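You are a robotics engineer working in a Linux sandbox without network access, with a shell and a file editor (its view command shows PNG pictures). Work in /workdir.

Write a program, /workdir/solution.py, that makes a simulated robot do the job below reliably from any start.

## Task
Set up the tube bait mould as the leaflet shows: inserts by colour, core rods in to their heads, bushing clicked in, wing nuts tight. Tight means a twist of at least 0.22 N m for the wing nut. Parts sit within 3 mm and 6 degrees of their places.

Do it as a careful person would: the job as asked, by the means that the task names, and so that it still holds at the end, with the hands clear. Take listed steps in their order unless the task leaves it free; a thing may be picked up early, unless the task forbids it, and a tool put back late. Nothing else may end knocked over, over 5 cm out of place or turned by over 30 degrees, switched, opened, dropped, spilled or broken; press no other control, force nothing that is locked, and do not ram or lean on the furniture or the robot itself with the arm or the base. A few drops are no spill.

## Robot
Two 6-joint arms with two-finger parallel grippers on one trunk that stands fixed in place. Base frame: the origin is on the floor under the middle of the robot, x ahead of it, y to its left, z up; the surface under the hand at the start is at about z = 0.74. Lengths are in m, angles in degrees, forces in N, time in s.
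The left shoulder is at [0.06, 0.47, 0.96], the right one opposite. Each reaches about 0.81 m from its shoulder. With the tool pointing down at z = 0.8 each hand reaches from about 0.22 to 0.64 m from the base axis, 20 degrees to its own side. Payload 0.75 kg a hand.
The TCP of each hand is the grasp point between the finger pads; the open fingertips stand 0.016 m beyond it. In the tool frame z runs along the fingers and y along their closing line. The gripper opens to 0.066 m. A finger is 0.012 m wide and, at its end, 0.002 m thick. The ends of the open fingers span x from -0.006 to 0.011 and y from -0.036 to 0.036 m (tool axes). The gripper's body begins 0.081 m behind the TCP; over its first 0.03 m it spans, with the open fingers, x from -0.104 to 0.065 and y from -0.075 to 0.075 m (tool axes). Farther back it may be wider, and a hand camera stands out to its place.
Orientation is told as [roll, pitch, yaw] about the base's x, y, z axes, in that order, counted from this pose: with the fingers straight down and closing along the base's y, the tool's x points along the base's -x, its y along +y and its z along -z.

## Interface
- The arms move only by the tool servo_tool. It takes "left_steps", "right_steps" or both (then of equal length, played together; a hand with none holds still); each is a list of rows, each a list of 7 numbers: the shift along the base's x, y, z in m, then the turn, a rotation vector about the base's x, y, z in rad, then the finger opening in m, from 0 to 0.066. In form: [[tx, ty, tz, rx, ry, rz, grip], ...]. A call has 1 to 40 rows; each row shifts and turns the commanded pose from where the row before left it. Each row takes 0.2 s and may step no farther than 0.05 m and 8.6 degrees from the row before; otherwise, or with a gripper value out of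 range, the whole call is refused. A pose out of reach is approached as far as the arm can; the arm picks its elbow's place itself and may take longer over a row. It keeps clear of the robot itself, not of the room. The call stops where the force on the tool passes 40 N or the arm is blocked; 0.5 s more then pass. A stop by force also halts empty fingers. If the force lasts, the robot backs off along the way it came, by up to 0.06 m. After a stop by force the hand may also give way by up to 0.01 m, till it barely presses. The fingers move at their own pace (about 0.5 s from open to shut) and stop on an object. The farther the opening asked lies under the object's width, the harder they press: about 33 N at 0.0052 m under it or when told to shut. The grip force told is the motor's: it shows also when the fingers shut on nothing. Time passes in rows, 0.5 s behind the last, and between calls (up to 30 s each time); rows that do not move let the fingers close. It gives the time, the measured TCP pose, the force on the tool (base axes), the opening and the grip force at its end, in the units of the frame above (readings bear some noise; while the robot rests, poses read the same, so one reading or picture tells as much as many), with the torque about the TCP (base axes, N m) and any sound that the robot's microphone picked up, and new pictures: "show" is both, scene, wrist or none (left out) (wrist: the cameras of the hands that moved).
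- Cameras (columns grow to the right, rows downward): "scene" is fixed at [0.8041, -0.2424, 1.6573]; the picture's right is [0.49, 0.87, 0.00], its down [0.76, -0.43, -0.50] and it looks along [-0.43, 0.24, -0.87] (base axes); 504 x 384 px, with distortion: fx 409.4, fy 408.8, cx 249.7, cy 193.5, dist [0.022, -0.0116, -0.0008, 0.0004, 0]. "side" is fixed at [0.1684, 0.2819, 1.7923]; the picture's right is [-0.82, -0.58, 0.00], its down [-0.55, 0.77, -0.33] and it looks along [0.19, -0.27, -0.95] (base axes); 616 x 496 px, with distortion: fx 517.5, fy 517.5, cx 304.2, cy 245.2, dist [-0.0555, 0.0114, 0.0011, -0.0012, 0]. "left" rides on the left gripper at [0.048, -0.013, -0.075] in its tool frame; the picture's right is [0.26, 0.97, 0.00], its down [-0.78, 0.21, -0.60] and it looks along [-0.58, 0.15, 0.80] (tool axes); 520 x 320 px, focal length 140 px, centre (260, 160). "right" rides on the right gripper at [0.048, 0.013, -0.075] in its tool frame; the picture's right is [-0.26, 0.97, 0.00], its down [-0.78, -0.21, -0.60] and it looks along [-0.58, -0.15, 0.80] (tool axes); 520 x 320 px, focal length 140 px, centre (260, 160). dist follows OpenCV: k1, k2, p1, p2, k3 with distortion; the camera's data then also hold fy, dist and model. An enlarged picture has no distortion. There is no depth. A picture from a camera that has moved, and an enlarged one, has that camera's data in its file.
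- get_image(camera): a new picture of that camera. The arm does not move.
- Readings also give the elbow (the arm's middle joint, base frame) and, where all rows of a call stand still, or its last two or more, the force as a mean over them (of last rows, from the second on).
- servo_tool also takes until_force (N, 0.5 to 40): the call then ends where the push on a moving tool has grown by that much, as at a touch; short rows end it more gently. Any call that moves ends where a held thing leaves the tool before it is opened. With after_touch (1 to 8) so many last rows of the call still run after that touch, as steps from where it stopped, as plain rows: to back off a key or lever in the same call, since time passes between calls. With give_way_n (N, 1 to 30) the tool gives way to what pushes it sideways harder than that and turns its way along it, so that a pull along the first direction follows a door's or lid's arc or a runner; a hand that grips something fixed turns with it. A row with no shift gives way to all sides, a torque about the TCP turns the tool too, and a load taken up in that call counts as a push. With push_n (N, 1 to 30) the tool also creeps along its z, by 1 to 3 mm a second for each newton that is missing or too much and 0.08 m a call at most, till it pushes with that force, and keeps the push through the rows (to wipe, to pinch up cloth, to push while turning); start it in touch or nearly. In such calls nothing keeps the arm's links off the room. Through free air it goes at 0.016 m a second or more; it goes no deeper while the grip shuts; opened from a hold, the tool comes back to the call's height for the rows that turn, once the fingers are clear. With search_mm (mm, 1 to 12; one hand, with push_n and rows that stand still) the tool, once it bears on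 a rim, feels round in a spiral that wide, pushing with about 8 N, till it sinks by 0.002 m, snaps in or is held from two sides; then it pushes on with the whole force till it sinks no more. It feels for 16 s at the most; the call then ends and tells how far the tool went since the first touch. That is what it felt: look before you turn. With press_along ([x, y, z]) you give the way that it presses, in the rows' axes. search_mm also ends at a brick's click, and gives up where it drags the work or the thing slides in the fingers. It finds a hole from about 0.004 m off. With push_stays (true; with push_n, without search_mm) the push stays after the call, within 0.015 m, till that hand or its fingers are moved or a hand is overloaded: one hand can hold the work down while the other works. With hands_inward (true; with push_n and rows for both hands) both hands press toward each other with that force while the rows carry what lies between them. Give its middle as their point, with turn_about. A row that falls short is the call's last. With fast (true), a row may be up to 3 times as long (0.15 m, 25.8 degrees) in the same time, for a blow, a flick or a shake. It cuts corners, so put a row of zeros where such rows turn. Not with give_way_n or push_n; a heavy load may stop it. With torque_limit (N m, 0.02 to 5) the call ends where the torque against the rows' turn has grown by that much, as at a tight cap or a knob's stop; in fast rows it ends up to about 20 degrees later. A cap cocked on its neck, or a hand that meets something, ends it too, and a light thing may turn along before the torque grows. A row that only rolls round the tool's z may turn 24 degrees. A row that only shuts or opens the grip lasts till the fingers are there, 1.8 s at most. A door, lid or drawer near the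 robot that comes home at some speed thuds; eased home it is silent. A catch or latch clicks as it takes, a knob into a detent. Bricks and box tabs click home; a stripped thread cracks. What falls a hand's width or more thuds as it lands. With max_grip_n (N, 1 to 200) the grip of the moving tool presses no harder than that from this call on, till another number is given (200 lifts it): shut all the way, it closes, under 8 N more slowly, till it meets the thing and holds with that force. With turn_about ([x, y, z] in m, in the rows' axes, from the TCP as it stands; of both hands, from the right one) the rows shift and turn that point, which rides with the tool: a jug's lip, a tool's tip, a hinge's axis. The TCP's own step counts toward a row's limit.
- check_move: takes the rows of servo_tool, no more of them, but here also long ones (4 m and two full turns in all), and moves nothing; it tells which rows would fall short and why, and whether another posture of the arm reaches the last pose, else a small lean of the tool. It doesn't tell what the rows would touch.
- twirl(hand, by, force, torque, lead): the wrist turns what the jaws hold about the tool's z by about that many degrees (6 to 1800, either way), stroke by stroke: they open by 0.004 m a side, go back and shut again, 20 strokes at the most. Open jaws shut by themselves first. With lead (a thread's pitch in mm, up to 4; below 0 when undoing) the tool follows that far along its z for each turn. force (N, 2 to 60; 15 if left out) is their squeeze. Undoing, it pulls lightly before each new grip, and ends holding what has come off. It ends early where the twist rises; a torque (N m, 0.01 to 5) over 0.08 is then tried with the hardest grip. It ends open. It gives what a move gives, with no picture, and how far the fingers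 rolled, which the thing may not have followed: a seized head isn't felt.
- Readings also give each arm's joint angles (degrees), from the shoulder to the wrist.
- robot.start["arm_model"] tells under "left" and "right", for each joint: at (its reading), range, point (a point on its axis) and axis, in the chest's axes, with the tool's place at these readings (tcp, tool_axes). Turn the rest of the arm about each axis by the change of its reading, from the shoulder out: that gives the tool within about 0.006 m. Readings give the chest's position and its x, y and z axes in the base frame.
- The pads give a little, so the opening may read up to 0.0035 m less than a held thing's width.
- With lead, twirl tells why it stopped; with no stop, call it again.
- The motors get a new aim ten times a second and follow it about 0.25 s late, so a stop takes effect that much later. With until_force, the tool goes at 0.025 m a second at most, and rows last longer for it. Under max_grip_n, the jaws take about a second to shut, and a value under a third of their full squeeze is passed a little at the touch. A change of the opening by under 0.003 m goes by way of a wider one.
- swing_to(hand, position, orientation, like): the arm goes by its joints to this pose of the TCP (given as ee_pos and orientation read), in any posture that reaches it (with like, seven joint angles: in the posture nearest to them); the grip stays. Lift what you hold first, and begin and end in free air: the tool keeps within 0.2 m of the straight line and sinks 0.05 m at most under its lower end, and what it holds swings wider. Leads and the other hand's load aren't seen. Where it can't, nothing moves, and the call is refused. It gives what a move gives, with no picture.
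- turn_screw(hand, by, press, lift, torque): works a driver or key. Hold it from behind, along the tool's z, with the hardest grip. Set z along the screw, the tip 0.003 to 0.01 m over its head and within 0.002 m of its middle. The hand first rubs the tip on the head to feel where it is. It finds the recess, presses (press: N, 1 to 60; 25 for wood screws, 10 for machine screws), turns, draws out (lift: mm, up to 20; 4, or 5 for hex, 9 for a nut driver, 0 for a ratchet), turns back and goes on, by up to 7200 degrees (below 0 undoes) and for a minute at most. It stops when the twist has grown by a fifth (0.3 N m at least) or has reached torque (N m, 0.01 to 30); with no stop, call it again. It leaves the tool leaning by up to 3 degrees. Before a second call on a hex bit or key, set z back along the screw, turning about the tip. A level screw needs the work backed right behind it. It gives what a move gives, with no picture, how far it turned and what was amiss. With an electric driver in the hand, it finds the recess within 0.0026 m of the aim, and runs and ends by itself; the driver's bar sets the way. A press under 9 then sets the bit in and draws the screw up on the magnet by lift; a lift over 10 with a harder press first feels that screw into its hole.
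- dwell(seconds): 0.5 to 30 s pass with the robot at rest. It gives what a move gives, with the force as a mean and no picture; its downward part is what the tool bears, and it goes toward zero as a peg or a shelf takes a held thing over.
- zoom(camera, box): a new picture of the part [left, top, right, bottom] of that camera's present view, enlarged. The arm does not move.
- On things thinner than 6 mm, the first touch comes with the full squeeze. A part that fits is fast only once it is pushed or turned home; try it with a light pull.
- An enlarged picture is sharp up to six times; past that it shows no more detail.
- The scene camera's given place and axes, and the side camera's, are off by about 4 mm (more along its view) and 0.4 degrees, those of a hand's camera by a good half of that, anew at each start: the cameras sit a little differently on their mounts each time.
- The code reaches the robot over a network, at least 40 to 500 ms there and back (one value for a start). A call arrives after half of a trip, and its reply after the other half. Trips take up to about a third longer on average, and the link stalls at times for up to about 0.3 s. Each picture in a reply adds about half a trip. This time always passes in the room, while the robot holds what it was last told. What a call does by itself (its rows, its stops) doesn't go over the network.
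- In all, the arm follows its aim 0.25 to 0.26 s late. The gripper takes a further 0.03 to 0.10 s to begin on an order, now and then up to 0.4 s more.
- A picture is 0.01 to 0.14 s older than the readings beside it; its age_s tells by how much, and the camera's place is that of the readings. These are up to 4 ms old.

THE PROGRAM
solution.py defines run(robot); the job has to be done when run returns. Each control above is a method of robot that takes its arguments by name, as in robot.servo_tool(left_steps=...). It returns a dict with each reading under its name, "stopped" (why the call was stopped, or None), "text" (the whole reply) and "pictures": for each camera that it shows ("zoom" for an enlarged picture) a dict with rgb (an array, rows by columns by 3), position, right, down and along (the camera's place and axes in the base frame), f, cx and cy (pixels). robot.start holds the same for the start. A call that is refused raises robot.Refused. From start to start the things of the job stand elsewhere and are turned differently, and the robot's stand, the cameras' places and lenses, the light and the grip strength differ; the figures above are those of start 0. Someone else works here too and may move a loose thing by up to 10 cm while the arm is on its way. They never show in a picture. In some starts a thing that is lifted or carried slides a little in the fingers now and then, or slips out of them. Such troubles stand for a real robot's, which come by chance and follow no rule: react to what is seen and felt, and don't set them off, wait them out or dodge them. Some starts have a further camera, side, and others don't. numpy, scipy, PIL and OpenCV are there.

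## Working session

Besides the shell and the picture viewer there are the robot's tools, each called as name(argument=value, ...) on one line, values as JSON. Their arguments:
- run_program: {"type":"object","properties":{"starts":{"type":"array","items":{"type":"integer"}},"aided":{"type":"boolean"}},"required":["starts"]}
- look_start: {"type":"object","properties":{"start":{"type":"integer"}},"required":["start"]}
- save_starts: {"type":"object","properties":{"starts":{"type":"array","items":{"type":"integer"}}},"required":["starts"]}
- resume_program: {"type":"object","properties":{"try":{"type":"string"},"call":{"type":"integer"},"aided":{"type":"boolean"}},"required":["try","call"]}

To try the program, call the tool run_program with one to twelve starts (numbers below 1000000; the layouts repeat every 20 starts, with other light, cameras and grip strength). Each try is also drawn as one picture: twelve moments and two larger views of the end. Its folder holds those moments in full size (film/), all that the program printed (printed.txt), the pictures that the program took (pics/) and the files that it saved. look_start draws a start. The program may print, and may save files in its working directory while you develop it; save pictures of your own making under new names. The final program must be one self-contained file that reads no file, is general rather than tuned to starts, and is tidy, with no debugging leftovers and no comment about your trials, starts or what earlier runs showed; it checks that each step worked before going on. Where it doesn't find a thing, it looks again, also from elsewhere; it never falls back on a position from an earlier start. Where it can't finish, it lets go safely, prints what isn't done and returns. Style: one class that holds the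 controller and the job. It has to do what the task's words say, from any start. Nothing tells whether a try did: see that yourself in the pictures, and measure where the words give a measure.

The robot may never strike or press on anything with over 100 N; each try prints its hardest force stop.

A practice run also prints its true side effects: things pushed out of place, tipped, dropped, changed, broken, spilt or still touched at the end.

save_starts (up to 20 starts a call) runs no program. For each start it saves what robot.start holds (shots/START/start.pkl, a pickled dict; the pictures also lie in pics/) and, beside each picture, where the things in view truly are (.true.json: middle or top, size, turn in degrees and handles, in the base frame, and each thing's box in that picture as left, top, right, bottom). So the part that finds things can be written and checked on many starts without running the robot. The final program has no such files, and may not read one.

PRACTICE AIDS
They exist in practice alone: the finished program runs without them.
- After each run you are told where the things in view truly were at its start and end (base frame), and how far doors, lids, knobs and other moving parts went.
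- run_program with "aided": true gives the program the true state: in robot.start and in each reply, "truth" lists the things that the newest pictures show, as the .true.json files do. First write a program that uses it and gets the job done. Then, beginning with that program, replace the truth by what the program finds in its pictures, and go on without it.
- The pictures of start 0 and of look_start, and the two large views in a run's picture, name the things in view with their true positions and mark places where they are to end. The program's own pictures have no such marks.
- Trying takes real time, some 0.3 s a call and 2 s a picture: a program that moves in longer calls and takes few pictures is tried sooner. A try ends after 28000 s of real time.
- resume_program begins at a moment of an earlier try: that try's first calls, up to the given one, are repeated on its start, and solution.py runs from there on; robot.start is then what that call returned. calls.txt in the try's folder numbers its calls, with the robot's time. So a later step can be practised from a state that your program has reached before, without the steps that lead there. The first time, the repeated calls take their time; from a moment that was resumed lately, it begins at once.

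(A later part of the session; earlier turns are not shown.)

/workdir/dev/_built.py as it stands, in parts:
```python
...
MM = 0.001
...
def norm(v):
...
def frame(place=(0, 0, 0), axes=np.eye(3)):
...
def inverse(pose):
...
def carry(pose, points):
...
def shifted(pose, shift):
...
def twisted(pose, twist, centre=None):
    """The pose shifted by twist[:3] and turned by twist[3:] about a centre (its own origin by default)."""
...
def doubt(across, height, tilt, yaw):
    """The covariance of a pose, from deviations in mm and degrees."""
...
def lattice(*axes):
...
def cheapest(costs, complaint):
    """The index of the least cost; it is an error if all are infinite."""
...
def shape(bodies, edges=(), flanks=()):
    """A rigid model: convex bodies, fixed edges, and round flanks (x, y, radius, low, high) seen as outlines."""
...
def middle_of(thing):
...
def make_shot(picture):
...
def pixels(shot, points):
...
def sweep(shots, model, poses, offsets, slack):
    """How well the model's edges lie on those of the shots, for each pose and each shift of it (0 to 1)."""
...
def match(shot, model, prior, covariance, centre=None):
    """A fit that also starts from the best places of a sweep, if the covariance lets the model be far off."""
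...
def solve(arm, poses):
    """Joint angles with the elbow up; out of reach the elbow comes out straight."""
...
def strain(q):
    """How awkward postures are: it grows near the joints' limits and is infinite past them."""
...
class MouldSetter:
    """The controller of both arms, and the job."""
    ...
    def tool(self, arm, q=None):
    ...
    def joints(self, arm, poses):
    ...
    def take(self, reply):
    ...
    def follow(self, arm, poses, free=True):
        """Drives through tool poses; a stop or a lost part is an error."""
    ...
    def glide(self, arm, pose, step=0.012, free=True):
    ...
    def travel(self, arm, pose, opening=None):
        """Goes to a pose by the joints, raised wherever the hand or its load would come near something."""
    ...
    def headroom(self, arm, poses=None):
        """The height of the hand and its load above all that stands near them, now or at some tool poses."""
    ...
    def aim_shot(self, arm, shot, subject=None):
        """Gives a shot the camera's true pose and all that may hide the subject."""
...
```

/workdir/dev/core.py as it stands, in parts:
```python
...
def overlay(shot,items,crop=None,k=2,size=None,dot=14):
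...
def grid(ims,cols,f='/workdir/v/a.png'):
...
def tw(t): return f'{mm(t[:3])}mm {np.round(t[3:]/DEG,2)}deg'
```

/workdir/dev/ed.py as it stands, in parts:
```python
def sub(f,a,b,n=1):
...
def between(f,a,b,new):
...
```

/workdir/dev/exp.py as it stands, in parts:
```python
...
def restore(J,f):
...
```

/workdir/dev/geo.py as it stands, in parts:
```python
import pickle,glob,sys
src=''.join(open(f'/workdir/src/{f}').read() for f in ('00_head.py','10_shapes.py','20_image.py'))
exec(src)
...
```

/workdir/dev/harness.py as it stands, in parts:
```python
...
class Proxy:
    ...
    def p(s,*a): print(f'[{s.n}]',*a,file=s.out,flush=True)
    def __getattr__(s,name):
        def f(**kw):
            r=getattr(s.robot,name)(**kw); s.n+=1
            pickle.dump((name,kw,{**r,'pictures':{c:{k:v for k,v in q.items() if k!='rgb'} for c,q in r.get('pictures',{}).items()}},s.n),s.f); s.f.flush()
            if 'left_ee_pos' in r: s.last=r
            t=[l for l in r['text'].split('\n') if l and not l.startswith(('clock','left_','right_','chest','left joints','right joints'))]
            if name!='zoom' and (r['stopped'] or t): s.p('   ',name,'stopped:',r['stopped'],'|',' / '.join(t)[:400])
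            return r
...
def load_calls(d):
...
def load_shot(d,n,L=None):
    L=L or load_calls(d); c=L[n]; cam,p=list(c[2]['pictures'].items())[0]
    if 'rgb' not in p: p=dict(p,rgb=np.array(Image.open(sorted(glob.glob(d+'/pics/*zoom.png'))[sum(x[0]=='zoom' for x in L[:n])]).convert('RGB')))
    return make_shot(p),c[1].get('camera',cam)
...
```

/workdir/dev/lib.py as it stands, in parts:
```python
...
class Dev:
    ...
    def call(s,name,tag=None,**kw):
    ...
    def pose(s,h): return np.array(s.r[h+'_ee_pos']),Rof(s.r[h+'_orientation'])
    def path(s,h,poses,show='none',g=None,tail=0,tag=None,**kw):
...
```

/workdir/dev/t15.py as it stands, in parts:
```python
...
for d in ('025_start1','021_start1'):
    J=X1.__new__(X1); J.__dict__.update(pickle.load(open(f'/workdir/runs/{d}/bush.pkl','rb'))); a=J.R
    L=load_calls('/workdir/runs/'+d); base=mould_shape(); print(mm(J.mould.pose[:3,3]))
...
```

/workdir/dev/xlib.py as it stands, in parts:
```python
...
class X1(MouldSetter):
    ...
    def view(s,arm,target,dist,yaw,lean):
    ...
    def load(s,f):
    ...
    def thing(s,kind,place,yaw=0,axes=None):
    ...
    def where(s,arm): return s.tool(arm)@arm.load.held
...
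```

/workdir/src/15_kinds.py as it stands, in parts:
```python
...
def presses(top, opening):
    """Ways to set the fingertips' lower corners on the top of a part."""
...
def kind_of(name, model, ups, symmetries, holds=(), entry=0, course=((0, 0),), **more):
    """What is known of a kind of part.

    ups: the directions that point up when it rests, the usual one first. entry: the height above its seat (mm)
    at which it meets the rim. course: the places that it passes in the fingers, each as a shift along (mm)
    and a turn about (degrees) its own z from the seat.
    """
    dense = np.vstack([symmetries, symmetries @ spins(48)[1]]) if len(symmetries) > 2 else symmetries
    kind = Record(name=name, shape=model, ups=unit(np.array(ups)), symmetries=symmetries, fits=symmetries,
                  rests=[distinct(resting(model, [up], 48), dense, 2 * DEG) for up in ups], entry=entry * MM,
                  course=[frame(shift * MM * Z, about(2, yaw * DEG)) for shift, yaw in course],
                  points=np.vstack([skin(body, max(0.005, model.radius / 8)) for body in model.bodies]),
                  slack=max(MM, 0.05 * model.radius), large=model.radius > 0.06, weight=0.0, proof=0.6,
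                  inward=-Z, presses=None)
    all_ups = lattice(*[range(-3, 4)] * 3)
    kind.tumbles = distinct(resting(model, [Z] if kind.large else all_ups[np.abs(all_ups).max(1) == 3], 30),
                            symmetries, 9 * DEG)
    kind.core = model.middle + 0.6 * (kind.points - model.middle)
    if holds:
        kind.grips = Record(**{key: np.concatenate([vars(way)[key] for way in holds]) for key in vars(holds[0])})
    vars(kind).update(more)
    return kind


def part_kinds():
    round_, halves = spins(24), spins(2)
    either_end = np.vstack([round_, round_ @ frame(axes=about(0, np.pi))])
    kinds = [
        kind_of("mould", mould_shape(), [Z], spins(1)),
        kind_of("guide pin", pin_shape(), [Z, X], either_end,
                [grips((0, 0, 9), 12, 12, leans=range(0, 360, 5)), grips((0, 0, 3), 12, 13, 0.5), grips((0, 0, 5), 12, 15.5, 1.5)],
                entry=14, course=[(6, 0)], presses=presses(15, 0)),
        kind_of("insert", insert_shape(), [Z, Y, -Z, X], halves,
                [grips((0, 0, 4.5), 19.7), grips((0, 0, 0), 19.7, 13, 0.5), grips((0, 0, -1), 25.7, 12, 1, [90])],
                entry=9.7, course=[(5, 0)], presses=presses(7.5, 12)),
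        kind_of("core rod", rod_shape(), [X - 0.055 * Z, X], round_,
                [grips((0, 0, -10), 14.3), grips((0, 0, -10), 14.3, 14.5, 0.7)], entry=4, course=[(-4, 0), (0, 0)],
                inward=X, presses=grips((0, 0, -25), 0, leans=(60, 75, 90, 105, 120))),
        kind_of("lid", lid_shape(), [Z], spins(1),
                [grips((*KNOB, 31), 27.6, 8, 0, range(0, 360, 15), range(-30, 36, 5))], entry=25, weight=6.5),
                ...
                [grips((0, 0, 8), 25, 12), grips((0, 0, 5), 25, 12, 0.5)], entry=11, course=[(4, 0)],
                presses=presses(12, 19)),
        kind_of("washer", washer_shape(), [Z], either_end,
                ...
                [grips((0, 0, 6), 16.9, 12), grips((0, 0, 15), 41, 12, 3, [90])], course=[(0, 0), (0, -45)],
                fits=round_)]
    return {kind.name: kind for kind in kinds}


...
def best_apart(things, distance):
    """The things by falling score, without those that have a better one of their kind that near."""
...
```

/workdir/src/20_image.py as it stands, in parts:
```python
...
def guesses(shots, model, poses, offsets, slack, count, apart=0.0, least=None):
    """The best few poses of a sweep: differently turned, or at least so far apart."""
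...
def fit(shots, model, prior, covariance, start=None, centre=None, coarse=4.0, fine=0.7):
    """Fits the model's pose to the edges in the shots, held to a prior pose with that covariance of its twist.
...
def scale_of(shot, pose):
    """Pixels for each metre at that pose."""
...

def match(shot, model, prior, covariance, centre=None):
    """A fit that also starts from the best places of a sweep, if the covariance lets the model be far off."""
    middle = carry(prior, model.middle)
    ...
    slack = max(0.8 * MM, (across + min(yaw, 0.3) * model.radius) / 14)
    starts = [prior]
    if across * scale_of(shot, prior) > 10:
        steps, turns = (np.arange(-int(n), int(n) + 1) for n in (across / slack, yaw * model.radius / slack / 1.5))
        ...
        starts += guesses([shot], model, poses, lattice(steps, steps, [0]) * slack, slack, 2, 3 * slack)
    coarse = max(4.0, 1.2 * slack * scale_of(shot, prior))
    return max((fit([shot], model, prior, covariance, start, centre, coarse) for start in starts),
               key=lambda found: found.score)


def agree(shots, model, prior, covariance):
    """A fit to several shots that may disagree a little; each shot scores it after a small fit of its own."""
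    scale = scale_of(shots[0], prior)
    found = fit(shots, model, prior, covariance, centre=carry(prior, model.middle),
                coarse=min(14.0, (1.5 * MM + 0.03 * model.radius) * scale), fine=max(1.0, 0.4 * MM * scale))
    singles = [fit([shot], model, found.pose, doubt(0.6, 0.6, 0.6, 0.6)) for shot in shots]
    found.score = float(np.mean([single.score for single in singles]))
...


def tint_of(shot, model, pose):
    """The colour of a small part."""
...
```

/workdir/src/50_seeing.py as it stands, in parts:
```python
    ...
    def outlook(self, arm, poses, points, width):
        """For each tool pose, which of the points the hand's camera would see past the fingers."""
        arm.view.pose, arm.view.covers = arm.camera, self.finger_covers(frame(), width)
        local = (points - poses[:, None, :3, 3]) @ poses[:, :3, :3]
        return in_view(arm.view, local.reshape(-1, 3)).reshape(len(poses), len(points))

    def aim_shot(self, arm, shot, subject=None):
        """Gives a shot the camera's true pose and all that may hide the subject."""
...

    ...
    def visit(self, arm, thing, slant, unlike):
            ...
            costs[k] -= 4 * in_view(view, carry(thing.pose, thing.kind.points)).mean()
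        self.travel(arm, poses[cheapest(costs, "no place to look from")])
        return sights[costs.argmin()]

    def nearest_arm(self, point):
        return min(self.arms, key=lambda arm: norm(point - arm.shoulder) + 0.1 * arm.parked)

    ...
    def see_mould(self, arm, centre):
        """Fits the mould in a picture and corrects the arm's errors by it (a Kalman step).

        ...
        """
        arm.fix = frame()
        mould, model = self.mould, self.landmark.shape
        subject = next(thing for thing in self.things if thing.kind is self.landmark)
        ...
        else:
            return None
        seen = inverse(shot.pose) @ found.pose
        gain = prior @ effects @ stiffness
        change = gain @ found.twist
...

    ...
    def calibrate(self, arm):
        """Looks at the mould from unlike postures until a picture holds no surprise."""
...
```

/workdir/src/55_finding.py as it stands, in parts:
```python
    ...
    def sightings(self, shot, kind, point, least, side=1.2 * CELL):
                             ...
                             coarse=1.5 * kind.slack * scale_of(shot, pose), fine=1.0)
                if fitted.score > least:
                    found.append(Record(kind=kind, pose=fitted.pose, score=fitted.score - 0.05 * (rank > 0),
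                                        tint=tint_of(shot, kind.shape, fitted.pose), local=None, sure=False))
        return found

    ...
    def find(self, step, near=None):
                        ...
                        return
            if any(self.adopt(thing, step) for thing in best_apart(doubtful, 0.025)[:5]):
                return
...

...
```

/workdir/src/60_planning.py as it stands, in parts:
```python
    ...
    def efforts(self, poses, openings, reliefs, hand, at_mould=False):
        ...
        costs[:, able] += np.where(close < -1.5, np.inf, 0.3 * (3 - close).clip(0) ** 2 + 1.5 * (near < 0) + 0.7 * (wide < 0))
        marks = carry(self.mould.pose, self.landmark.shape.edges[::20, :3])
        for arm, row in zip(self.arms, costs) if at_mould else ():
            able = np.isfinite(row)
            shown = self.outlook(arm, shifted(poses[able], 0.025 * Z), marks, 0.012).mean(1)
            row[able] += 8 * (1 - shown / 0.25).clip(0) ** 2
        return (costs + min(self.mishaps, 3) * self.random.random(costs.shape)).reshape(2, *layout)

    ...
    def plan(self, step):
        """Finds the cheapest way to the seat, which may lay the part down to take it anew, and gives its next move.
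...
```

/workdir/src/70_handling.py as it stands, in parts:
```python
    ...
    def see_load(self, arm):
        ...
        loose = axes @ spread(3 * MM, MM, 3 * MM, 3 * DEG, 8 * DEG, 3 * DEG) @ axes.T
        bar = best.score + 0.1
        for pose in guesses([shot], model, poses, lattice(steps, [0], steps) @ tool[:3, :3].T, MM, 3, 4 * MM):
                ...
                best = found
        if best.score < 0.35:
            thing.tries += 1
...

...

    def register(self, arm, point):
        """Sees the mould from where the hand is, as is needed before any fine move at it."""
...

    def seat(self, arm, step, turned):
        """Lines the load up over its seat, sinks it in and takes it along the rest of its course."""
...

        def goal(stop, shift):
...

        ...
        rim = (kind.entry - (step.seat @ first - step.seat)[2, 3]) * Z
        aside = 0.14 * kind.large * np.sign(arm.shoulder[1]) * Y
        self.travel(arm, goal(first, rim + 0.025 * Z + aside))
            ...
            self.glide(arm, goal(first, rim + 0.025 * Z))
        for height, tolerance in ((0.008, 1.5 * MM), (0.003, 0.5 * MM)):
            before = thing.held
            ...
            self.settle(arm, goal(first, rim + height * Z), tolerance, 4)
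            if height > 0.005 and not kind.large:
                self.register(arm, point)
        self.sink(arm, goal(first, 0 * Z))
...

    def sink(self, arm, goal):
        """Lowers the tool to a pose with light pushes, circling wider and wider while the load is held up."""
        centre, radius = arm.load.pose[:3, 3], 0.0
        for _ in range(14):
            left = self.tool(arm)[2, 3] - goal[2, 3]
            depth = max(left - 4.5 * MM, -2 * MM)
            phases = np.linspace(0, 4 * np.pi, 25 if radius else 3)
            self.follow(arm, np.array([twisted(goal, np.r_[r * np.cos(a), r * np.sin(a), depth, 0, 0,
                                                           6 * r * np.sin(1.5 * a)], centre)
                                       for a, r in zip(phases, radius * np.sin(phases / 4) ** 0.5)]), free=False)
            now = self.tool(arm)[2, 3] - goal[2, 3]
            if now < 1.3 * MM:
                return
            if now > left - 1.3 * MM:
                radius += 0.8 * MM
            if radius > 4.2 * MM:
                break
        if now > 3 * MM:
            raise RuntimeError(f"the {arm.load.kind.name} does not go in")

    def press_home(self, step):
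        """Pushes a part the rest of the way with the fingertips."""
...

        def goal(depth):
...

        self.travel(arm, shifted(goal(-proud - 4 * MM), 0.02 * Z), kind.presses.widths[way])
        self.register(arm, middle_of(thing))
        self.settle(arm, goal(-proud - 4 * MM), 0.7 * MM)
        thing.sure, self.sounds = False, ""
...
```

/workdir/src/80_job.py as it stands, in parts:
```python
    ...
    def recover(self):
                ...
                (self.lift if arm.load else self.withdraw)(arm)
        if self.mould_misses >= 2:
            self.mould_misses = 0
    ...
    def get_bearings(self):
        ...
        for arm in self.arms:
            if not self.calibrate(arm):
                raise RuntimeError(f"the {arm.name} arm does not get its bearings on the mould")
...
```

```bash
cd /workdir/runs; sed -n '1,/mat \[/p' 030_start4/log.txt | cut -c1-130 | grep -v "overlook\|mould"; grep -c overlook 030_start*/log.txt; for s in 2 15 7 8 3; do sed -n '1,/mat \[/p' 030_start$s/log.txt | grep -c "examine"; done;  sed -n '1,/mat \[/p' 030_start2/log.txt | grep overlook
```

```text
[18] calibrated left True [-1.   0.4 -0.2  5.1 -1.3 -0.2] [492.6  55.9 776.7]
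[30] calibrated right True [-0.2  0.  -0.5  1.7 -2.  -3.1] [491.   53.5 777. ]
[154] examine lid True 0.86>0.84>0.84 n1 [539.7 344.2 783.3] moved [ 0.3 -1.1  0.7] z [ 0.02 -0.    1.  ] tint [-0.02 -0.02]
[159] examine rod True 0.84>0.60>0.76 n3 [ 534.4 -288.3  765.5] moved [ 0.1 -2.6  8.7] z [1.   0.   0.01] tint [0.01 0.02]
[163] examine rod True 0.83>0.58>0.73 n2 [ 534.5 -250.   766. ] moved [ 0.1 -2.8  7.2] z [1.   0.01 0.01] tint [0.01 0.02]
[167] examine rod True 0.83>0.77>0.77 n2 [ 533.9 -212.2  765.5] moved [-0.7 -3.3  5.3] z [1.   0.   0.01] tint [0.02 0.02]
[171] examine rod True 0.81>0.61>0.75 n2 [ 533.8 -174.   764.9] moved [-0.  -6.3  8.8] z [1.   0.   0.01] tint [0.   0.02]
[175] examine rod True 0.79>0.53>0.75 n2 [ 533.3 -136.1  764.8] moved [-0.4 -7.   8. ] z [1.   0.   0.01] tint [0.01 0.02]
[180] examine nut True 0.86>0.75>0.75 n2 [570.5 199.5 769.5] moved [-0.7 -0.6  1.9] z [ 0.01 -0.    1.  ] tint [0.45 0.47]
[184] examine nut True 0.82>0.48>0.77 n2 [414.5 388.4 769.3] moved [ 2.1 -1.2  7.6] z [-0. -0.  1.] tint [0.44 0.47]
[189] examine insert True 0.68>0.47>0.77 n5 [ 423.5 -226.2  759. ] moved [-0.3  2.  -0.8] z [ 0.   -0.01  1.  ] tint [0.79 0.02]
[193] examine insert True 0.86>0.75>0.75 n2 [ 404.8 -278.3  759.3] moved [-0.7 -0.2  0. ] z [-0.01 -0.01  1.  ] tint [0.45 0.49]
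[197] examine insert True 0.84>0.67>0.67 n6 [ 357.1 -127.8  758.8] moved [-1.  -0.7 -0.2] z [ 0. -0.  1.] tint [-0.34  0.35]
[201] examine insert True 0.82>0.71>0.71 n3 [ 329.9 -249.8  758.5] moved [-0.5 -0.3 -0.4] z [-0.02 -0.01  1.  ] tint [-0.49 -0.4 ]
[205] examine insert True 0.84>0.76>0.76 n2 [ 309.5 -159.9  757.8] moved [-0.7 -0.6 -0.7] z [-0.01 -0.    1.  ] tint [ 0.05 -0.5 ]
[209] examine bushing True 0.84>0.67>0.67 n4 [385.2 -32.4 761.6] moved [ 0.6 -0.1 -0.2] z [-0.02 -0.    1.  ] tint [0.43 0.46]
[214] examine pin True 0.74>0.77>0.77 n2 [605.9 147.5 765.9] moved [-0.8 -0.2  3.6] z [-0.    0.01  1.  ] tint [-0.09  0.04]
[218] examine pin False 0.70>0.40>0.52 n15 [689.3 119.5 763.8] moved [0. 0. 0.] z [0.02 0.   1.  ] tint [-0.01 -0.  ]
[222] examine pin False 0.70>0.38>0.48 n13 [483.1 404.9 750. ] moved [0. 0. 0.] z [0.02 0.01 1.  ] tint [0.24 0.2 ]
[227] examine pin False 0.68>0.25>0.50 n14 [ 525.  -181.7  751.7] moved [0. 0. 0.] z [ 0.02 -0.02  1.  ] tint [0.   0.08]
[232] examine pin False 0.67>0.29>0.29 n13 [ 426.  -214.1  745.7] moved [0. 0. 0.] z [-1.   -0.01  0.  ] tint [0.78 0.01]
[237] examine pin False 0.65>0.56>0.56 n11 [680.7 159.  766.4] moved [0. 0. 0.] z [-0.31 -0.95 -0.  ] tint [-0.01 -0.  ]
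[339] examine pin False 0.74>0.43>0.49 n12 [ 548.3 -275.   785.8] moved [0. 0. 0.] z [ 0.01 -1.   -0.01] tint [0.27 0.25]
[344] examine pin False 0.73>0.39>0.41 n12 [484.6 285.1 757.7] moved [0. 0. 0.] z [-0.   -0.02  1.  ] tint [0.25 0.22]
[349] examine pin False 0.71>0.36>0.58 n9 [ 549.3 -239.3  783.4] moved [0. 0. 0.] z [ 0.02 -1.   -0.02] tint [0.28 0.25]
[356] examine pin False 0.70>0.31>0.44 n14 [460.9 111.6 789.9] moved [0. 0. 0.] z [-0.02  0.    1.  ] tint [ 0.47 -0.02]
[361] examine pin False 0.69>0.44>0.49 n9 [ 515.5 -268.6  762.5] moved [0. 0. 0.] z [ 0.   -1.   -0.01] tint [0.25 0.23]
[460] examine pin False 0.73>0.31>0.53 n11 [ 545.8 -153.1  788. ] moved [0. 0. 0.] z [-0. -1.  0.] tint [0.27 0.24]
[464] examine pin False 0.71>0.40>0.49 n14 [ 507.1 -135.8  746.2] moved [0. 0. 0.] z [-0.01  0.02  1.  ] tint [-0.04 -0.04]
[469] examine pin True 0.70>0.32>0.65 n7 [644.7 301.  745.4] moved [  2.9 -10.8  -9.4] z [-1.   -0.03  0.01] tint [0.04 0.02]
[473] examine washer True 0.83>0.82>0.82 n1 [414.8 277.9 761.9] moved [-0.8 -1.   3.4] z [0.01 0.02 1.  ] tint [-0.02 -0.03]
[477] examine washer True 0.79>0.81>0.81 n1 [414.6 328.2 761.9] moved [-1.  -1.2  3.7] z [0.01 0.03 1.  ] tint [-0.03 -0.04]
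[477] mat [[289.2, 453.2], [295.2, -346.7], [633.7, -344.2], [627.7, 455.8]]
030_start15/log.txt:13
030_start2/log.txt:14
030_start3/log.txt:13
030_start4/log.txt:73
030_start7/log.txt:16
030_start8/log.txt:54
19
18
18
19
19
[4] overlook left 14 of 78 cpu 3
[32] overlook right 14 of 77 cpu 8
[50] overlook right 6 of 63 cpu 19
[60] overlook right 3 of 57 cpu 25
[66] overlook right 10 of 54 cpu 27
[80] overlook right 6 of 44 cpu 34
[91] overlook left 10 of 38 cpu 39
[105] overlook left 7 of 28 cpu 48
[116] overlook left 6 of 21 cpu 54
[126] overlook left 7 of 15 cpu 59
[137] overlook left 7 of 8 cpu 65
[148] overlook left 1 of 1 cpu 69
```

```bash
cd /workdir/dev; cat > off.py <<'E'
"""Offline access to a run: state at the nearest checkpoint and shots at any call."""
from harness import *
import exp
class Run:
    def __init__(s,d):
        s.d=d if d.startswith('/') else '/workdir/runs/'+d; s.L=load_calls(s.d); s.cks=sorted(int(f.rsplit('_',1)[1][:-4]) for f in glob.glob(s.d+'/ck_*.pkl'))
        s.pics=sorted(glob.glob(s.d+'/pics/*zoom.png'),key=lambda f:int(os.path.basename(f).split('_')[0])); s.z=[n for n,c in enumerate(s.L) if c[0]=='zoom']
        s.J=MouldSetter(Record(start=s.L[0][2]))
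    def state(s,n):
        k=[c for c in s.cks if c<=n] or s.cks[:1]; exp.restore(s.J,f'{s.d}/ck_{k[-1]}.pkl'); return s.J
    def shot(s,n,subject=None):
        J=s.J; c=s.L[n]; assert c[0]=='zoom',c[0]; m=n
        while 'left_ee_pos' not in s.L[m][2]: m-=1
        J.take(s.L[m][2]); arm=J.arms[HANDS.index(c[1]['camera'])]; arm.fix=frame()
        sh=make_shot(dict(c[2]['pictures']['zoom'],rgb=np.array(Image.open(s.pics[s.z.index(n)]).convert('RGB'))))
        arm.q=solve(arm,sh.pose@inverse(arm.camera)); s.arm=arm
        return J.aim_shot(arm,sh,subject)
E
cat > t21.py <<'E'
from off import *
R=Run('030_start4'); J=R.state(477); P=[s.thing for s in J.steps[:2]]; pin=max(P,key=lambda t:t.pose[0,3]); ims=[]
for n in R.z:
    if n>470 or n<32: continue
    c=R.L[n]; p=c[2]['pictures']['zoom']; sh=Record(pose=frame(p['position'],np.array([p[k] for k in('right','down','along')]).T),f=p['f'],centre=np.array([p['cx'],p['cy']]))
    uv=pixels(sh,middle_of(pin))
    if (uv>30).all() and (uv<(490,290)).all() and p['f']>400:
        sh=R.shot(n,pin); sh.covers=sh.covers[:2]
        f=fit([sh],pin.kind.shape,pin.pose,doubt(3,1,3,6),coarse=5,fine=1); 
        sw=sweep([sh],pin.kind.shape,f.pose[None],np.zeros((1,3)),MM)
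        print(n,round(p['f']),round(f.score,2),f.count,sw.round(2),tw(f.twist)); 
        im=overlay(sh,[(pin.kind.shape,f.pose)],crop=220,dot=10); im2=cv2.resize(cv2.getRectSubPix(sh.rgb,(130,130),tuple(map(float,uv))),(220,220),interpolation=cv2.INTER_CUBIC); ims.append(np.vstack([im,im2]))
grid(ims[:8],8)
E
python t21.py
```

```text
118 632 0.69 119 [[0.7]] [0.8 1.6 0.5]mm [ 0.01 -0.68 -0.57]deg
119 635 0.69 119 [[0.62]] [0.7 1.5 0.4]mm [-0.03  0.79  0.47]deg
142 548 0.72 119 [[0.57]] [-0.9  0.9 -0.1]mm [-0.    0.02 -1.49]deg
143 548 0.73 119 [[0.57]] [-0.9  0.8 -0.2]mm [-0.01  0.47 -1.51]deg
145 522 0.72 118 [[0.58]] [-0.8  1.1 -0.2]mm [-0.04  1.83 -1.08]deg
260 632 0.66 120 [[0.53]] [ 1.7  1.  -0.4]mm [ 0.02 -0.46  0.14]deg
271 722 0.61 118 [[0.48]] [ 0.2  1.6 -0.3]mm [ 0.34  5.35 -7.38]deg
272 832 0.71 119 [[0.53]] [-0.2  0.5 -0.3]mm [-0.07  1.84  0.36]deg
386 632 0.62 120 [[0.55]] [ 1.5  0.7 -0.3]mm [-0.01  0.42  0.85]deg
428 752 0.75 76 [[0.59]] [-1.5  0.6 -0.2]mm [-0.01  0.46 -1.41]deg
430 847 0.73 75 [[0.56]] [-1.6  0.6 -0.2]mm [-0.02  1.23 -1.2 ]deg
433 471 0.71 110 [[0.66]] [-1.   1.1 -0.1]mm [ 0.01 -0.6  -0.8 ]deg
434 454 0.76 109 [[0.69]] [-1.   1.2 -0. ]mm [ 0.01 -0.7  -0.81]deg
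467 583 0.67 116 [[0.51]] [ 0.1  0.  -0.1]mm [-0.03  0.89 -0.09]deg
469 736 0.72 117 [[0.63]] [-0.1 -0.1  0.2]mm [ 0.01 -0.35 -0.19]deg
```

View /workdir/v/a.png

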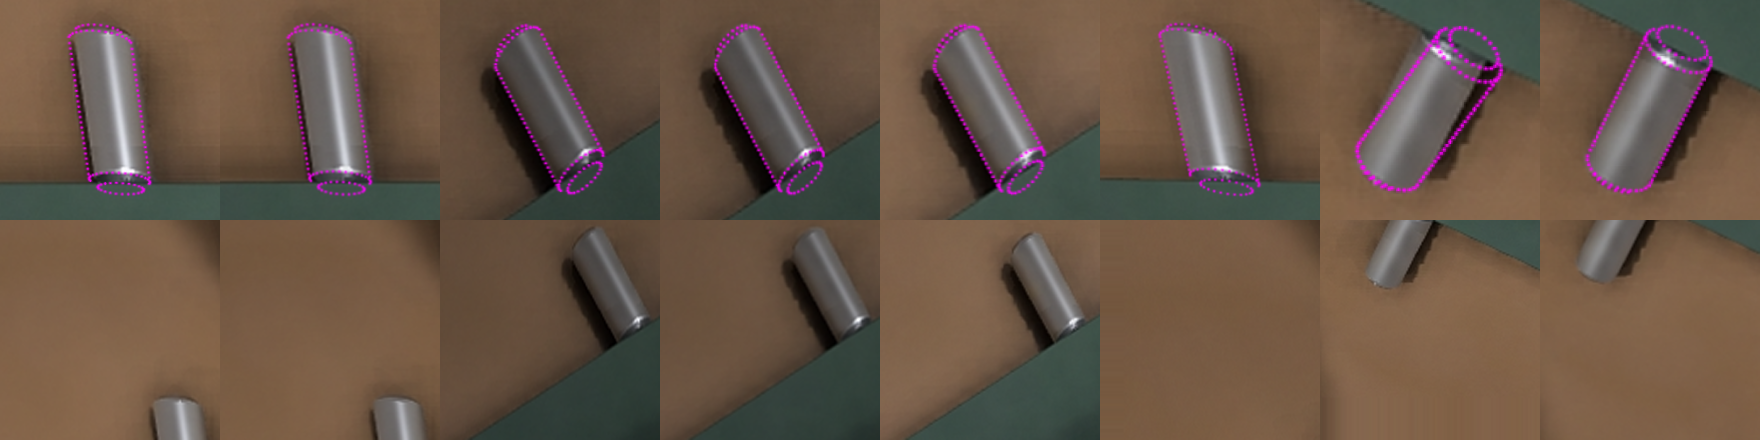

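```bash
cd /workdir/dev; cat > t22.py <<'E'
from off import *
import core
R=Run('030_start15'); ims=[]
for n in(330,331,341,342):
    if R.L[n][0]!='zoom': continue
    J=R.state(n); t=J.steps[4].thing
    if n>340: t.pose=shifted(t.pose,np.array([2,1.8,.2])*MM)
    sh=R.shot(n,t); F=[]; f0=core.fit
    def g(*a,**k): r=f0(*a,**k); F.append(r); return r
    core.fit=g; match(sh,t.kind.shape,t.pose,doubt(3,1.5,1.5,4),middle_of(t)); core.fit=f0
    for f in F: print(n,round(f.score,2),f.count,tw(f.twist)); ims.append(overlay(sh,[(t.kind.shape,f.pose)],crop=300,dot=14))
grid(ims,6)
E
python t22.py
```

```text
330 0.58 127 [0.1 0.1 1.2]mm [-0.04  0.6  -1.31]deg
330 0.58 127 [0.1 0.1 1.2]mm [-0.04  0.6  -1.31]deg
330 0.63 112 [ 2.   5.1 -2.1]mm [ 0.27  0.08 -0.1 ]deg
341 0.58 125 [-0.2  0.2  1. ]mm [ 0.31  0.63 -1.48]deg
341 0.58 125 [-0.2  0.2  1. ]mm [ 0.31  0.63 -1.48]deg
341 0.64 109 [ 1.5  5.2 -1.9]mm [ 0.34  0.39 -0.05]deg
```

View /workdir/v/a.png

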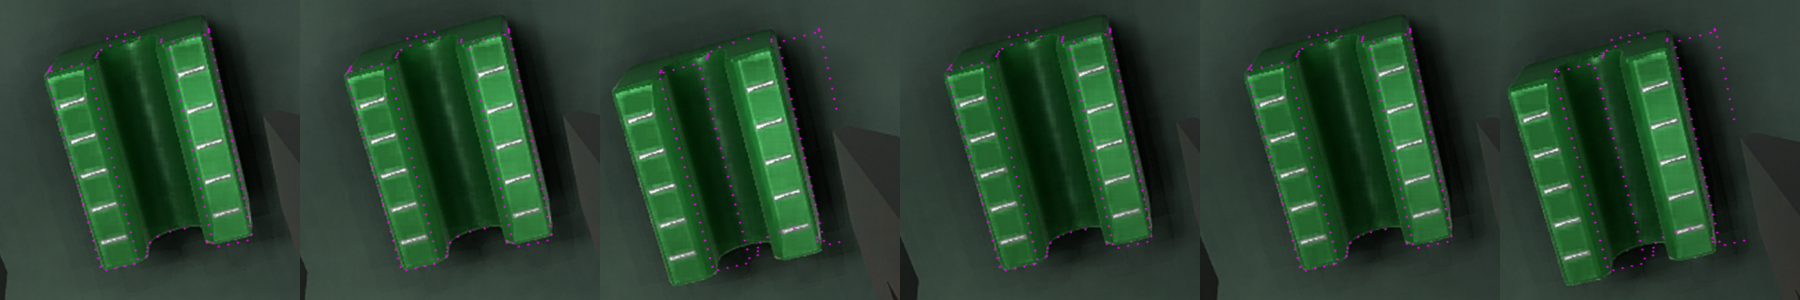

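```bash
cd /workdir/dev; python - <<'E'
from ed import *
between('20_image.py','    starts = [prior]\n','def agree','''    coarse = max(4.0, 1.2 * slack * scale_of(shot, prior))
    best = fit([shot], model, prior, covariance, prior, centre, coarse)
    if across * scale_of(shot, prior) > 10:
        steps, turns = (np.arange(-int(n), int(n) + 1) for n in (across / slack, yaw * model.radius / slack / 1.5))
        poses = np.array([twisted(prior, np.r_[0, 0, 0, k * 1.5 * slack / model.radius * Z], middle) for k in turns])
        starts = guesses([shot], model, poses, lattice(steps, steps, [0]) * slack, slack, 2, 3 * slack)
        best = unless_beaten(best, [fit([shot], model, prior, covariance, start, centre, coarse) for start in starts])
    return best


''')
sub('20_image.py','''def match(shot''','''def unless_beaten(expected, others):
    """The expected fit, unless another one is clearly better."""
    return max([expected] + [found for found in others if found.score > expected.score + 0.1],
               key=lambda found: found.score)


def match(shot''')
between('70_handling.py','        bar = best.score + 0.1','        if best.score < 0.35','''        starts = guesses([shot], model, poses, lattice(steps, [0], steps) @ tool[:3, :3].T, MM, 3, 4 * MM)
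        best = unless_beaten(best, [fit([shot], model, pose, loose, centre=pinch, coarse=8) for pose in starts])
''')
sub('50_seeing.py','''        local = (points - poses''','''        arm.view.covers += [(arm.load.kind.shape, arm.load.held, 2 * MM)] if arm.load else []
        local = (points - poses''')
sub('50_seeing.py','''would see past the fingers."""''','''would see past the fingers and the load."""''')
sub('50_seeing.py','''    def aim_shot(self''','''    def blindness(self, arm, poses, width):
        """What it costs at each tool pose that the camera sees too little of the mould."""
        marks = carry(self.mould.pose, self.landmark.shape.edges[::16, :3])
        return 12 * (1 - self.outlook(arm, poses, marks, width).mean(1) / 0.3).clip(0) ** 2

    def aim_shot(self''')
between('60_planning.py','        marks = carry(self.mould.pose','        return (costs + min','''        for arm, row in zip(self.arms, costs) if at_mould else ():
            able = np.isfinite(row)
            row[able] += self.blindness(arm, shifted(poses[able], 0.025 * Z), 0.012)
''')
sub('50_seeing.py','''+ 0.1 * arm.parked)''','''+ 0.1 * arm.parked + bool(arm.load))''')
sub('50_seeing.py','''        arm.fix = frame()
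        mould, model = self.mould''','''        former, arm.fix = arm.fix, frame()
        mould, model = self.mould''')
sub('50_seeing.py','''        else:
            return None
        seen''','''        else:
            arm.fix = former
            return None
        seen''')
between('70_handling.py','    def register(self','    def seat(self','''    def approach(self, arm, pose, point, opening=None):
        """Goes over a pose at the mould and corrects the arm's errors there, or as near by as the mould shows."""
        shifts = np.vstack([0 * Z, lattice(range(-7, 8), range(-8, 9), [1]) * 0.03])
        poses = shifted(pose, shifts)
        costs = np.where(self.headroom(arm, poses) > 0, 0, np.inf)
        costs[0] = 0
        costs += 15 * np.linalg.norm(shifts, axis=1) + strain(self.joints(arm, poses))
        costs += self.blindness(arm, poses, opening or arm.width) + self.mould_misses * self.random.random(len(costs))
        best, = cheapest(costs, "no place to see the mould from")
        self.travel(arm, poses[best], opening)
        if not self.see_mould(arm, point):
            self.mould_misses += 1
            raise RuntimeError("the mould is not seen where it was")
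        self.mould_misses = 0
        if best:
            self.glide(arm, shifted(pose, shifts[best, 2] * Z))
            self.glide(arm, pose)

''')
between('70_handling.py','        aside = 0.14','        for height, tolerance','''        self.approach(arm, goal(first, rim + 0.025 * Z), point)
''')
sub('70_handling.py','''            if height > 0.005 and not kind.large:
                self.register(arm, point)''','''            if height > 0.005 and self.blindness(arm, self.tool(arm)[None], arm.width) < 3:
                self.see_mould(arm, point)''')
sub('70_handling.py','''        self.travel(arm, shifted(goal(-proud - 4 * MM), 0.02 * Z), kind.presses.widths[way])
        self.register(arm, middle_of(thing))
''','''        self.approach(arm, shifted(goal(-proud - 4 * MM), 0.02 * Z), middle_of(thing), kind.presses.widths[way])
''')
sub('80_job.py','''        self.travel(arm, poses[cheapest(costs, "no place to look from")])
        self.register(arm, points.mean(0))
''','''        self.approach(arm, poses[cheapest(costs, "no place to look from")], points.mean(0))
''')
sub('80_job.py','''            if not self.calibrate(arm):''','''            if not arm.load and not self.calibrate(arm):''')
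sub('80_job.py','self.mould_misses >= 2','self.mould_misses >= 3')
between('70_handling.py','    def sink(self','    def press_home','''    def sink(self, arm, goal):
        """Lowers the tool to a pose with light pushes; while the load is held up, it circles wider and wider."""
        centre, radius, bias = arm.load.pose[:3, 3], 0.0, np.zeros(2)
        for _ in range(20):
            left = self.tool(arm)[2, 3] - goal[2, 3]
            depth = max(left - (2.5 * MM + radius / 2 if radius else 4.5 * MM), -2 * MM)
            phases = np.linspace(0, 4 * np.pi, 25 if radius else 3)
            self.follow(arm, np.array([twisted(goal, np.r_[bias + (r * np.cos(a), r * np.sin(a)), depth, 0, 0,
                                                           8 * r * np.sin(1.5 * a)], centre)
                                       for a, r in zip(phases, radius * np.sin(phases / 4) ** 0.5)]), free=False)
            *aside, now = (self.tool(arm) - goal)[:3, 3]
            if now < 1.3 * MM:
                return
            if now > left - MM:
                radius, bias = radius + (0.7 * MM if radius else 1.5 * MM), bias - 0.5 * np.array(aside)
            if radius > 4.5 * MM:
                break
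        if now > 3 * MM:
            raise RuntimeError(f"the {arm.load.kind.name} does not go in")

''')
sub('55_finding.py','''                if fitted.score > least:
                    found.append(Record(kind=kind, pose=fitted.pose, score=fitted.score - 0.05 * (rank > 0),
                                        tint=tint_of(shot, kind.shape, fitted.pose), local=None, sure=False))''','''                if fitted.score > least:
                    tint = tint_of(shot, kind.shape, fitted.pose)
                    score = fitted.score - 0.03 * (rank > 0) - 0.12 * (kind.grey != (norm(tint) < 0.2))
                    found.append(Record(kind=kind, pose=fitted.pose, score=score, tint=tint, local=None, sure=False))''')
sub('55_finding.py','best_apart(doubtful, 0.025)[:5]','best_apart(doubtful, 0.025)[:9]')
sub('15_kinds.py','inward=-Z, presses=None)','inward=-Z, presses=None, grey=True)')
sub('15_kinds.py','presses=presses(7.5, 12))','presses=presses(7.5, 12), grey=False)')
sub('15_kinds.py','presses=presses(12, 19))','presses=presses(12, 19), grey=False)')
sub('15_kinds.py','fits=round_)]','fits=round_, grey=False)]')
E
python lint.py | grep -v "unused local"; cat > t23.py <<'E'
from off import *
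for d,n in(('030_start4',570),('030_start8',322),('030_start3',308)):
    R=Run(d); J=R.state(n); s=J.steps[12]; t=s.thing
    for x in J.steps[2:12]: x.thing.pose=J.mould.pose@x.seat
    for a in J.arms: a.load=None
    m=J.plan(s); arm=m.arm; arm.load=t; t.held=inverse(m.hold); arm.width=.027; arm.grip=0
    def tr(a,pose,o=None):
        marks=carry(J.mould.pose,J.landmark.shape.edges[::16,:3]); print(d,mm(pose[:3,3]-g[:3,3]),J.outlook(a,pose[None],marks,.027).mean().round(2),len(marks)); raise StopIteration
    J.travel=tr; g=shifted(J.mould.pose,.05*Z)@m.hold
    try: J.approach(arm,g,J.mould.pose[:3,3])
    except StopIteration: pass
E
python t23.py; grep -h "examine.*\(bushing\|nut\|washer\|rod\|lid\|pin\) True" ../runs/030*/log.txt | sed 's/.*examine \([a-z]*\).*tint/\1/' | tr -d '[]' | awk '{r=sqrt($2*$2+$3*$3); if(!($1 in a)||r<a[$1])a[$1]=r; if(r>b[$1])b[$1]=r} END{for(k in a)print k,a[k],b[k]}'
```

```text
unused globals {'rays', 'JOINTS', 'run'}
missing attrs set() unused {'run', '__init__'}
long lines [399, 425, 621, 1336, 1344, 1361, 1403, 1583, 1617, 1701, 1705, 1763] 1781
030_start4 [30. 60. 30.] 0.35 37
030_start8 [30. 30. 30.] 0.3 37
030_start3 [30. 30. 30.] 0.41 37
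rod 0.01 0.128062
bushing 0.601415 0.714213
washer 0.0316228 0.106301
nut 0.502195 0.693542
lid 0.0141421 0.067082
pin 0.02 0.142127
```

```bash
cd /workdir/runs; sed -n '/DONE 6 insert/,$p' 030_start7/log.txt | cut -c1-190 | grep -v "CHECKP\|load\|match" | head -80; grep -h "REVIEW" 030*/log.txt; tail -22 030_start3/log.txt | cut -c1-150
```

```text
[469] DONE 6 insert
[469]    misfit [  65.3 -246.5  -13.1]mm [ 0.    0.66 -0.17]deg
[469] PICK rod right [ 475.4 -138.5  763.9] cam 1 yaw 180 tilt 4
[479] LAY right [326.1  10.7 758.3] cam 5 yaw 30 tilt 0
[491] examine rod True 0.72>0.78>0.78 n2 [304.7  -0.4 755.6] moved [-1.3 -0.5 -1.9] z [-0.86 -0.5  -0.06] tint [-0.03  0.02]
[491]    misfit [-57.9 -95.7 -20.1]mm [   0.     21.05 -148.26]deg
[491] PICK rod left [304.7  -0.4 755.6] cam 6 yaw -150 tilt -0
[501] SEAT left cam 12 yaw 3 tilt -0
[514]    sink [-0.1, -0.7, 7.3] (3, -0.9, 0.1, 3.7) (3, -0.4, -0.8, 0.4)
[523] examine rod True 0.78>0.64>0.64 n11 [409.4 107.6 777. ] moved [-0.5 -0.6 -0.3] z [ 1.   -0.01  0.01] tint [-0.02  0.  ]
[523]    misfit [-0.6 -0.1 -0.5]mm [ 0.   -0.46 -0.81]deg
[523] DONE 7 rod
[523]    misfit [  65.  -256.3  -12.2]mm [-0.   -0.48  0.29]deg
[523] PICK rod right [ 475.1 -176.1  765.3] cam -10 yaw -180 tilt 0
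[532] SEAT right cam -8 yaw 179 tilt -15
[542]    settle left [0.2 0.9 0.7] calls 4
[545]    sink [-0.2, -0.9, 6.3] (3, 0.0, 0.9, 6.2) (25, 0.6, 0.0, 2.9) (25, -0.3, 0.4, -0.4)
[555] examine rod True 0.71>0.38>0.67 n4 [415.4  79.4 782. ] moved [ 5.3 -0.7  4.7] z [ 1.   -0.02 -0.07] tint [-0.01  0.01]
[555]    misfit [ 5.4 -0.1  6.5]mm [ 0.    4.21 -1.29]deg
[555] PICK rod left [415.4  79.4 782. ] cam 16 yaw -1 tilt 1
[565] SEAT left cam 21 yaw -1 tilt -0
[575]    sink [0.4, -0.1, 7.4] (3, -0.3, 0.1, 1.7) (3, 0.3, -0.3, -1.5)
[584] examine rod True 0.67>0.61>0.61 n12 [410.   80.5 777.4] moved [0.1 0.5 0.1] z [1.   0.02 0.02] tint [-0.03  0.  ]
[584]    misfit [ 0.3  0.1 -0.3]mm [-0.   -0.86  0.99]deg
[584] DONE 8 rod
[584]    misfit [  65.7 -266.   -10.1]mm [ 0.   -1.06 -0.21]deg
[584] PICK rod right [ 475.7 -213.9  767.7] cam 21 yaw -0 tilt -0
[593] SEAT right cam 21 yaw 1 tilt -0
[605]    sink [0.1, -0.6, 7.2] (3, 0.6, 0.7, 4.0) (3, 0.9, -0.2, -0.5)
[614] examine rod True 0.73>0.75>0.75 n2 [409.   52.5 776.4] moved [-0.3  0.9 -0.9] z [ 1.    0.02 -0.  ] tint [-0.03 -0.  ]
[614]    misfit [-0.2  0.2 -1. ]mm [-0.    0.13  1.41]deg
[614] DONE 9 rod
[614]    misfit [  66.8 -274.6  -11.4]mm [-0.    0.6   0.51]deg
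[614] PICK rod right [ 476.  -250.7  765.8] cam 19 yaw 1 tilt -0
[623] SEAT right cam 21 yaw 1 tilt -0
[633]    settle left [-1.4 -0.6 -1.5] calls 4
[635]    sink [1.4, 0.6, 8.5] (3, -1.8, -1.1, 2.4) (3, -1.0, -0.3, -1.4)
[644] examine rod True 0.74>0.75>0.75 n2 [409.   24.8 776.1] moved [-0.1  1.3 -1.4] z [ 1.    0.02 -0.02] tint [-0.04 -0.02]
[644]    misfit [-0.2  0.4 -1. ]mm [-0.    0.88  0.99]deg
[644] DONE 10 rod
[644]    misfit [  67.9 -285.2   -9.2]mm [ 0.   -0.79 -0.51]deg
[644] PICK rod right [ 477.2 -289.4  768.6] cam 11 yaw -0 tilt -0
[652] SEAT right cam 12 yaw -0 tilt -0
[662]    settle left [-0.5 -0.7 -0.8] calls 4
[664]    sink [0.5, 0.7, 7.8] (3, 0.4, 0.3, 3.6) (3, -0.1, 0.4, -0.8)
[673] examine rod True 0.72>0.71>0.71 n4 [408.8  -4.7 777.6] moved [-0.3 -0.5  0.1] z [ 1.   -0.02  0.03] tint [-0.03 -0.01]
[673]    misfit [-0.3 -0.1 -0.6]mm [ 0.   -1.48 -1.03]deg
[673] DONE 11 rod
[685] REVIEW [1, 1, 1, 1, 1, 1, 1, 1, 1, 1] [0.66, 0.76, 0.58, 0.58, 0.56, 0.63, 0.64, 0.67, 0.7, 0.78] [0.4, 0.6, 0.7, 0.6, 0.5, 0.6, 0.4, 0.6, 0.3, 0.2]
[692] REVIEW [1, 1, 1, 1, 1] [0.76, 0.66, 0.7, 0.71, 0.78] [0.2, 0.4, 0.6, 0.3, 0.3]
[694] PRINT Not done: guide pin, guide pin, lid, bushing, washer, washer, wing nut, wing nut.
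[694] END 1252.7 cpu 210 01:32:59
[656] REVIEW [1, 1, 1, 1, 1, 1, 1, 1, 1, 1] [0.67, 0.8, 0.61, 0.62, 0.55, 0.66, 0.73, 0.75, 0.7, 0.7] [0.4, 0.6, 0.5, 0.9, 0.2, 0.7, 0.5, 0.4, 0.7, 0.5]
[663] REVIEW [1, 1, 1, 1, 0] [0.68, 0.74, 0.72, 0.71, 0.71] [1.0, 0.5, 0.5, 0.7, 1.2]
[686] REVIEW [1, 1, 1, 1, 1, 1, 1, 1, 1, 1] [0.7, 0.74, 0.61, 0.61, 0.58, 0.77, 0.65, 0.75, 0.71, 0.81] [0.5, 0.5, 0.4, 0.3, 0.8, 0.4, 0.6, 0.2, 0.4, 0.2]
[693] REVIEW [1, 1, 1, 1, 1] [0.78, 0.66, 0.72, 0.72, 0.82] [0.3, 0.5, 0.2, 0.2, 0.3]
[299] REVIEW [1, 1] [0.67, 0.73] [0.2, 0.3]
[562] REVIEW [1, 1] [0.76, 0.52] [0.4, 0.3]
[685] REVIEW [1, 1, 1, 1, 1, 1, 1, 1, 1, 1] [0.66, 0.76, 0.58, 0.58, 0.56, 0.63, 0.64, 0.67, 0.7, 0.78] [0.4, 0.6, 0.7, 0.6, 0.5, 0.6, 0.4, 0.6, 0.3, 0.2]
[692] REVIEW [1, 1, 1, 1, 1] [0.76, 0.66, 0.7, 0.71, 0.78] [0.2, 0.4, 0.6, 0.3, 0.3]
[307] REVIEW [1, 0] [0.77, 0.25] [0.2, 0.1]
[668]    roll 227 227 q6 160 tq 0.05 
[672]    wings 35 [-0.3 85.3 20. ] 0.77
[675]    match 0.84 [-0.2  0.1  0.2]mm [ 0.05 -0.03 -0.02]deg
[676]    roll 227 226 q6 159 tq 0.06 
[680]    wings 35 [-0.5 85.2 19.4] 0.71
[683]    match 0.83 [0.  0.1 0. ]mm [ 0.06 -0.05 -0.02]deg
[685]    roll 227 227 q6 159 tq 0.09 
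[689]    wings 36 [-0.4 85.4 18.8] 0.72
[691]    match 0.84 [ 0.3 -0.4  0.4]mm [ 0.03 -0.04 -0.  ]deg
[693]    roll 228 228 q6 160 tq 0.04 
[697]    wings 34 [-0.4 85.3 18.3] 0.74
[699]    match 0.84 [0.  0.  0.4]mm [ 0.02 -0.02  0.  ]deg
[701]     servo_tool stopped: stopped in row 5 (left hand): the torque grew by the amount asked; the commanded pose is now the measured one | stopped 
[701]    roll 226 212 q6 146 tq 0.03 stopped in row 5 (left hand): the torque
[702]    roll 213 212 q6 146 tq 0.25 
[703]    roll 215 213 q6 147 tq 0.3 
[704]    roll 216 213 q6 148 tq 0.49 
[705]     servo_tool stopped: stopped in row 4 (left hand): the held thing left the tool; the commanded pose is now the measured one | stopped in row 
[707] DONE 17 nut
[707] CHECKPOINT 1263.5 cpu 173 01:36:05
[709] PRINT Not done: insert, insert, insert, insert, insert, core rod, core rod, core rod, core rod, core rod.
[709] END 1272.3 cpu 173 01:36:13
```

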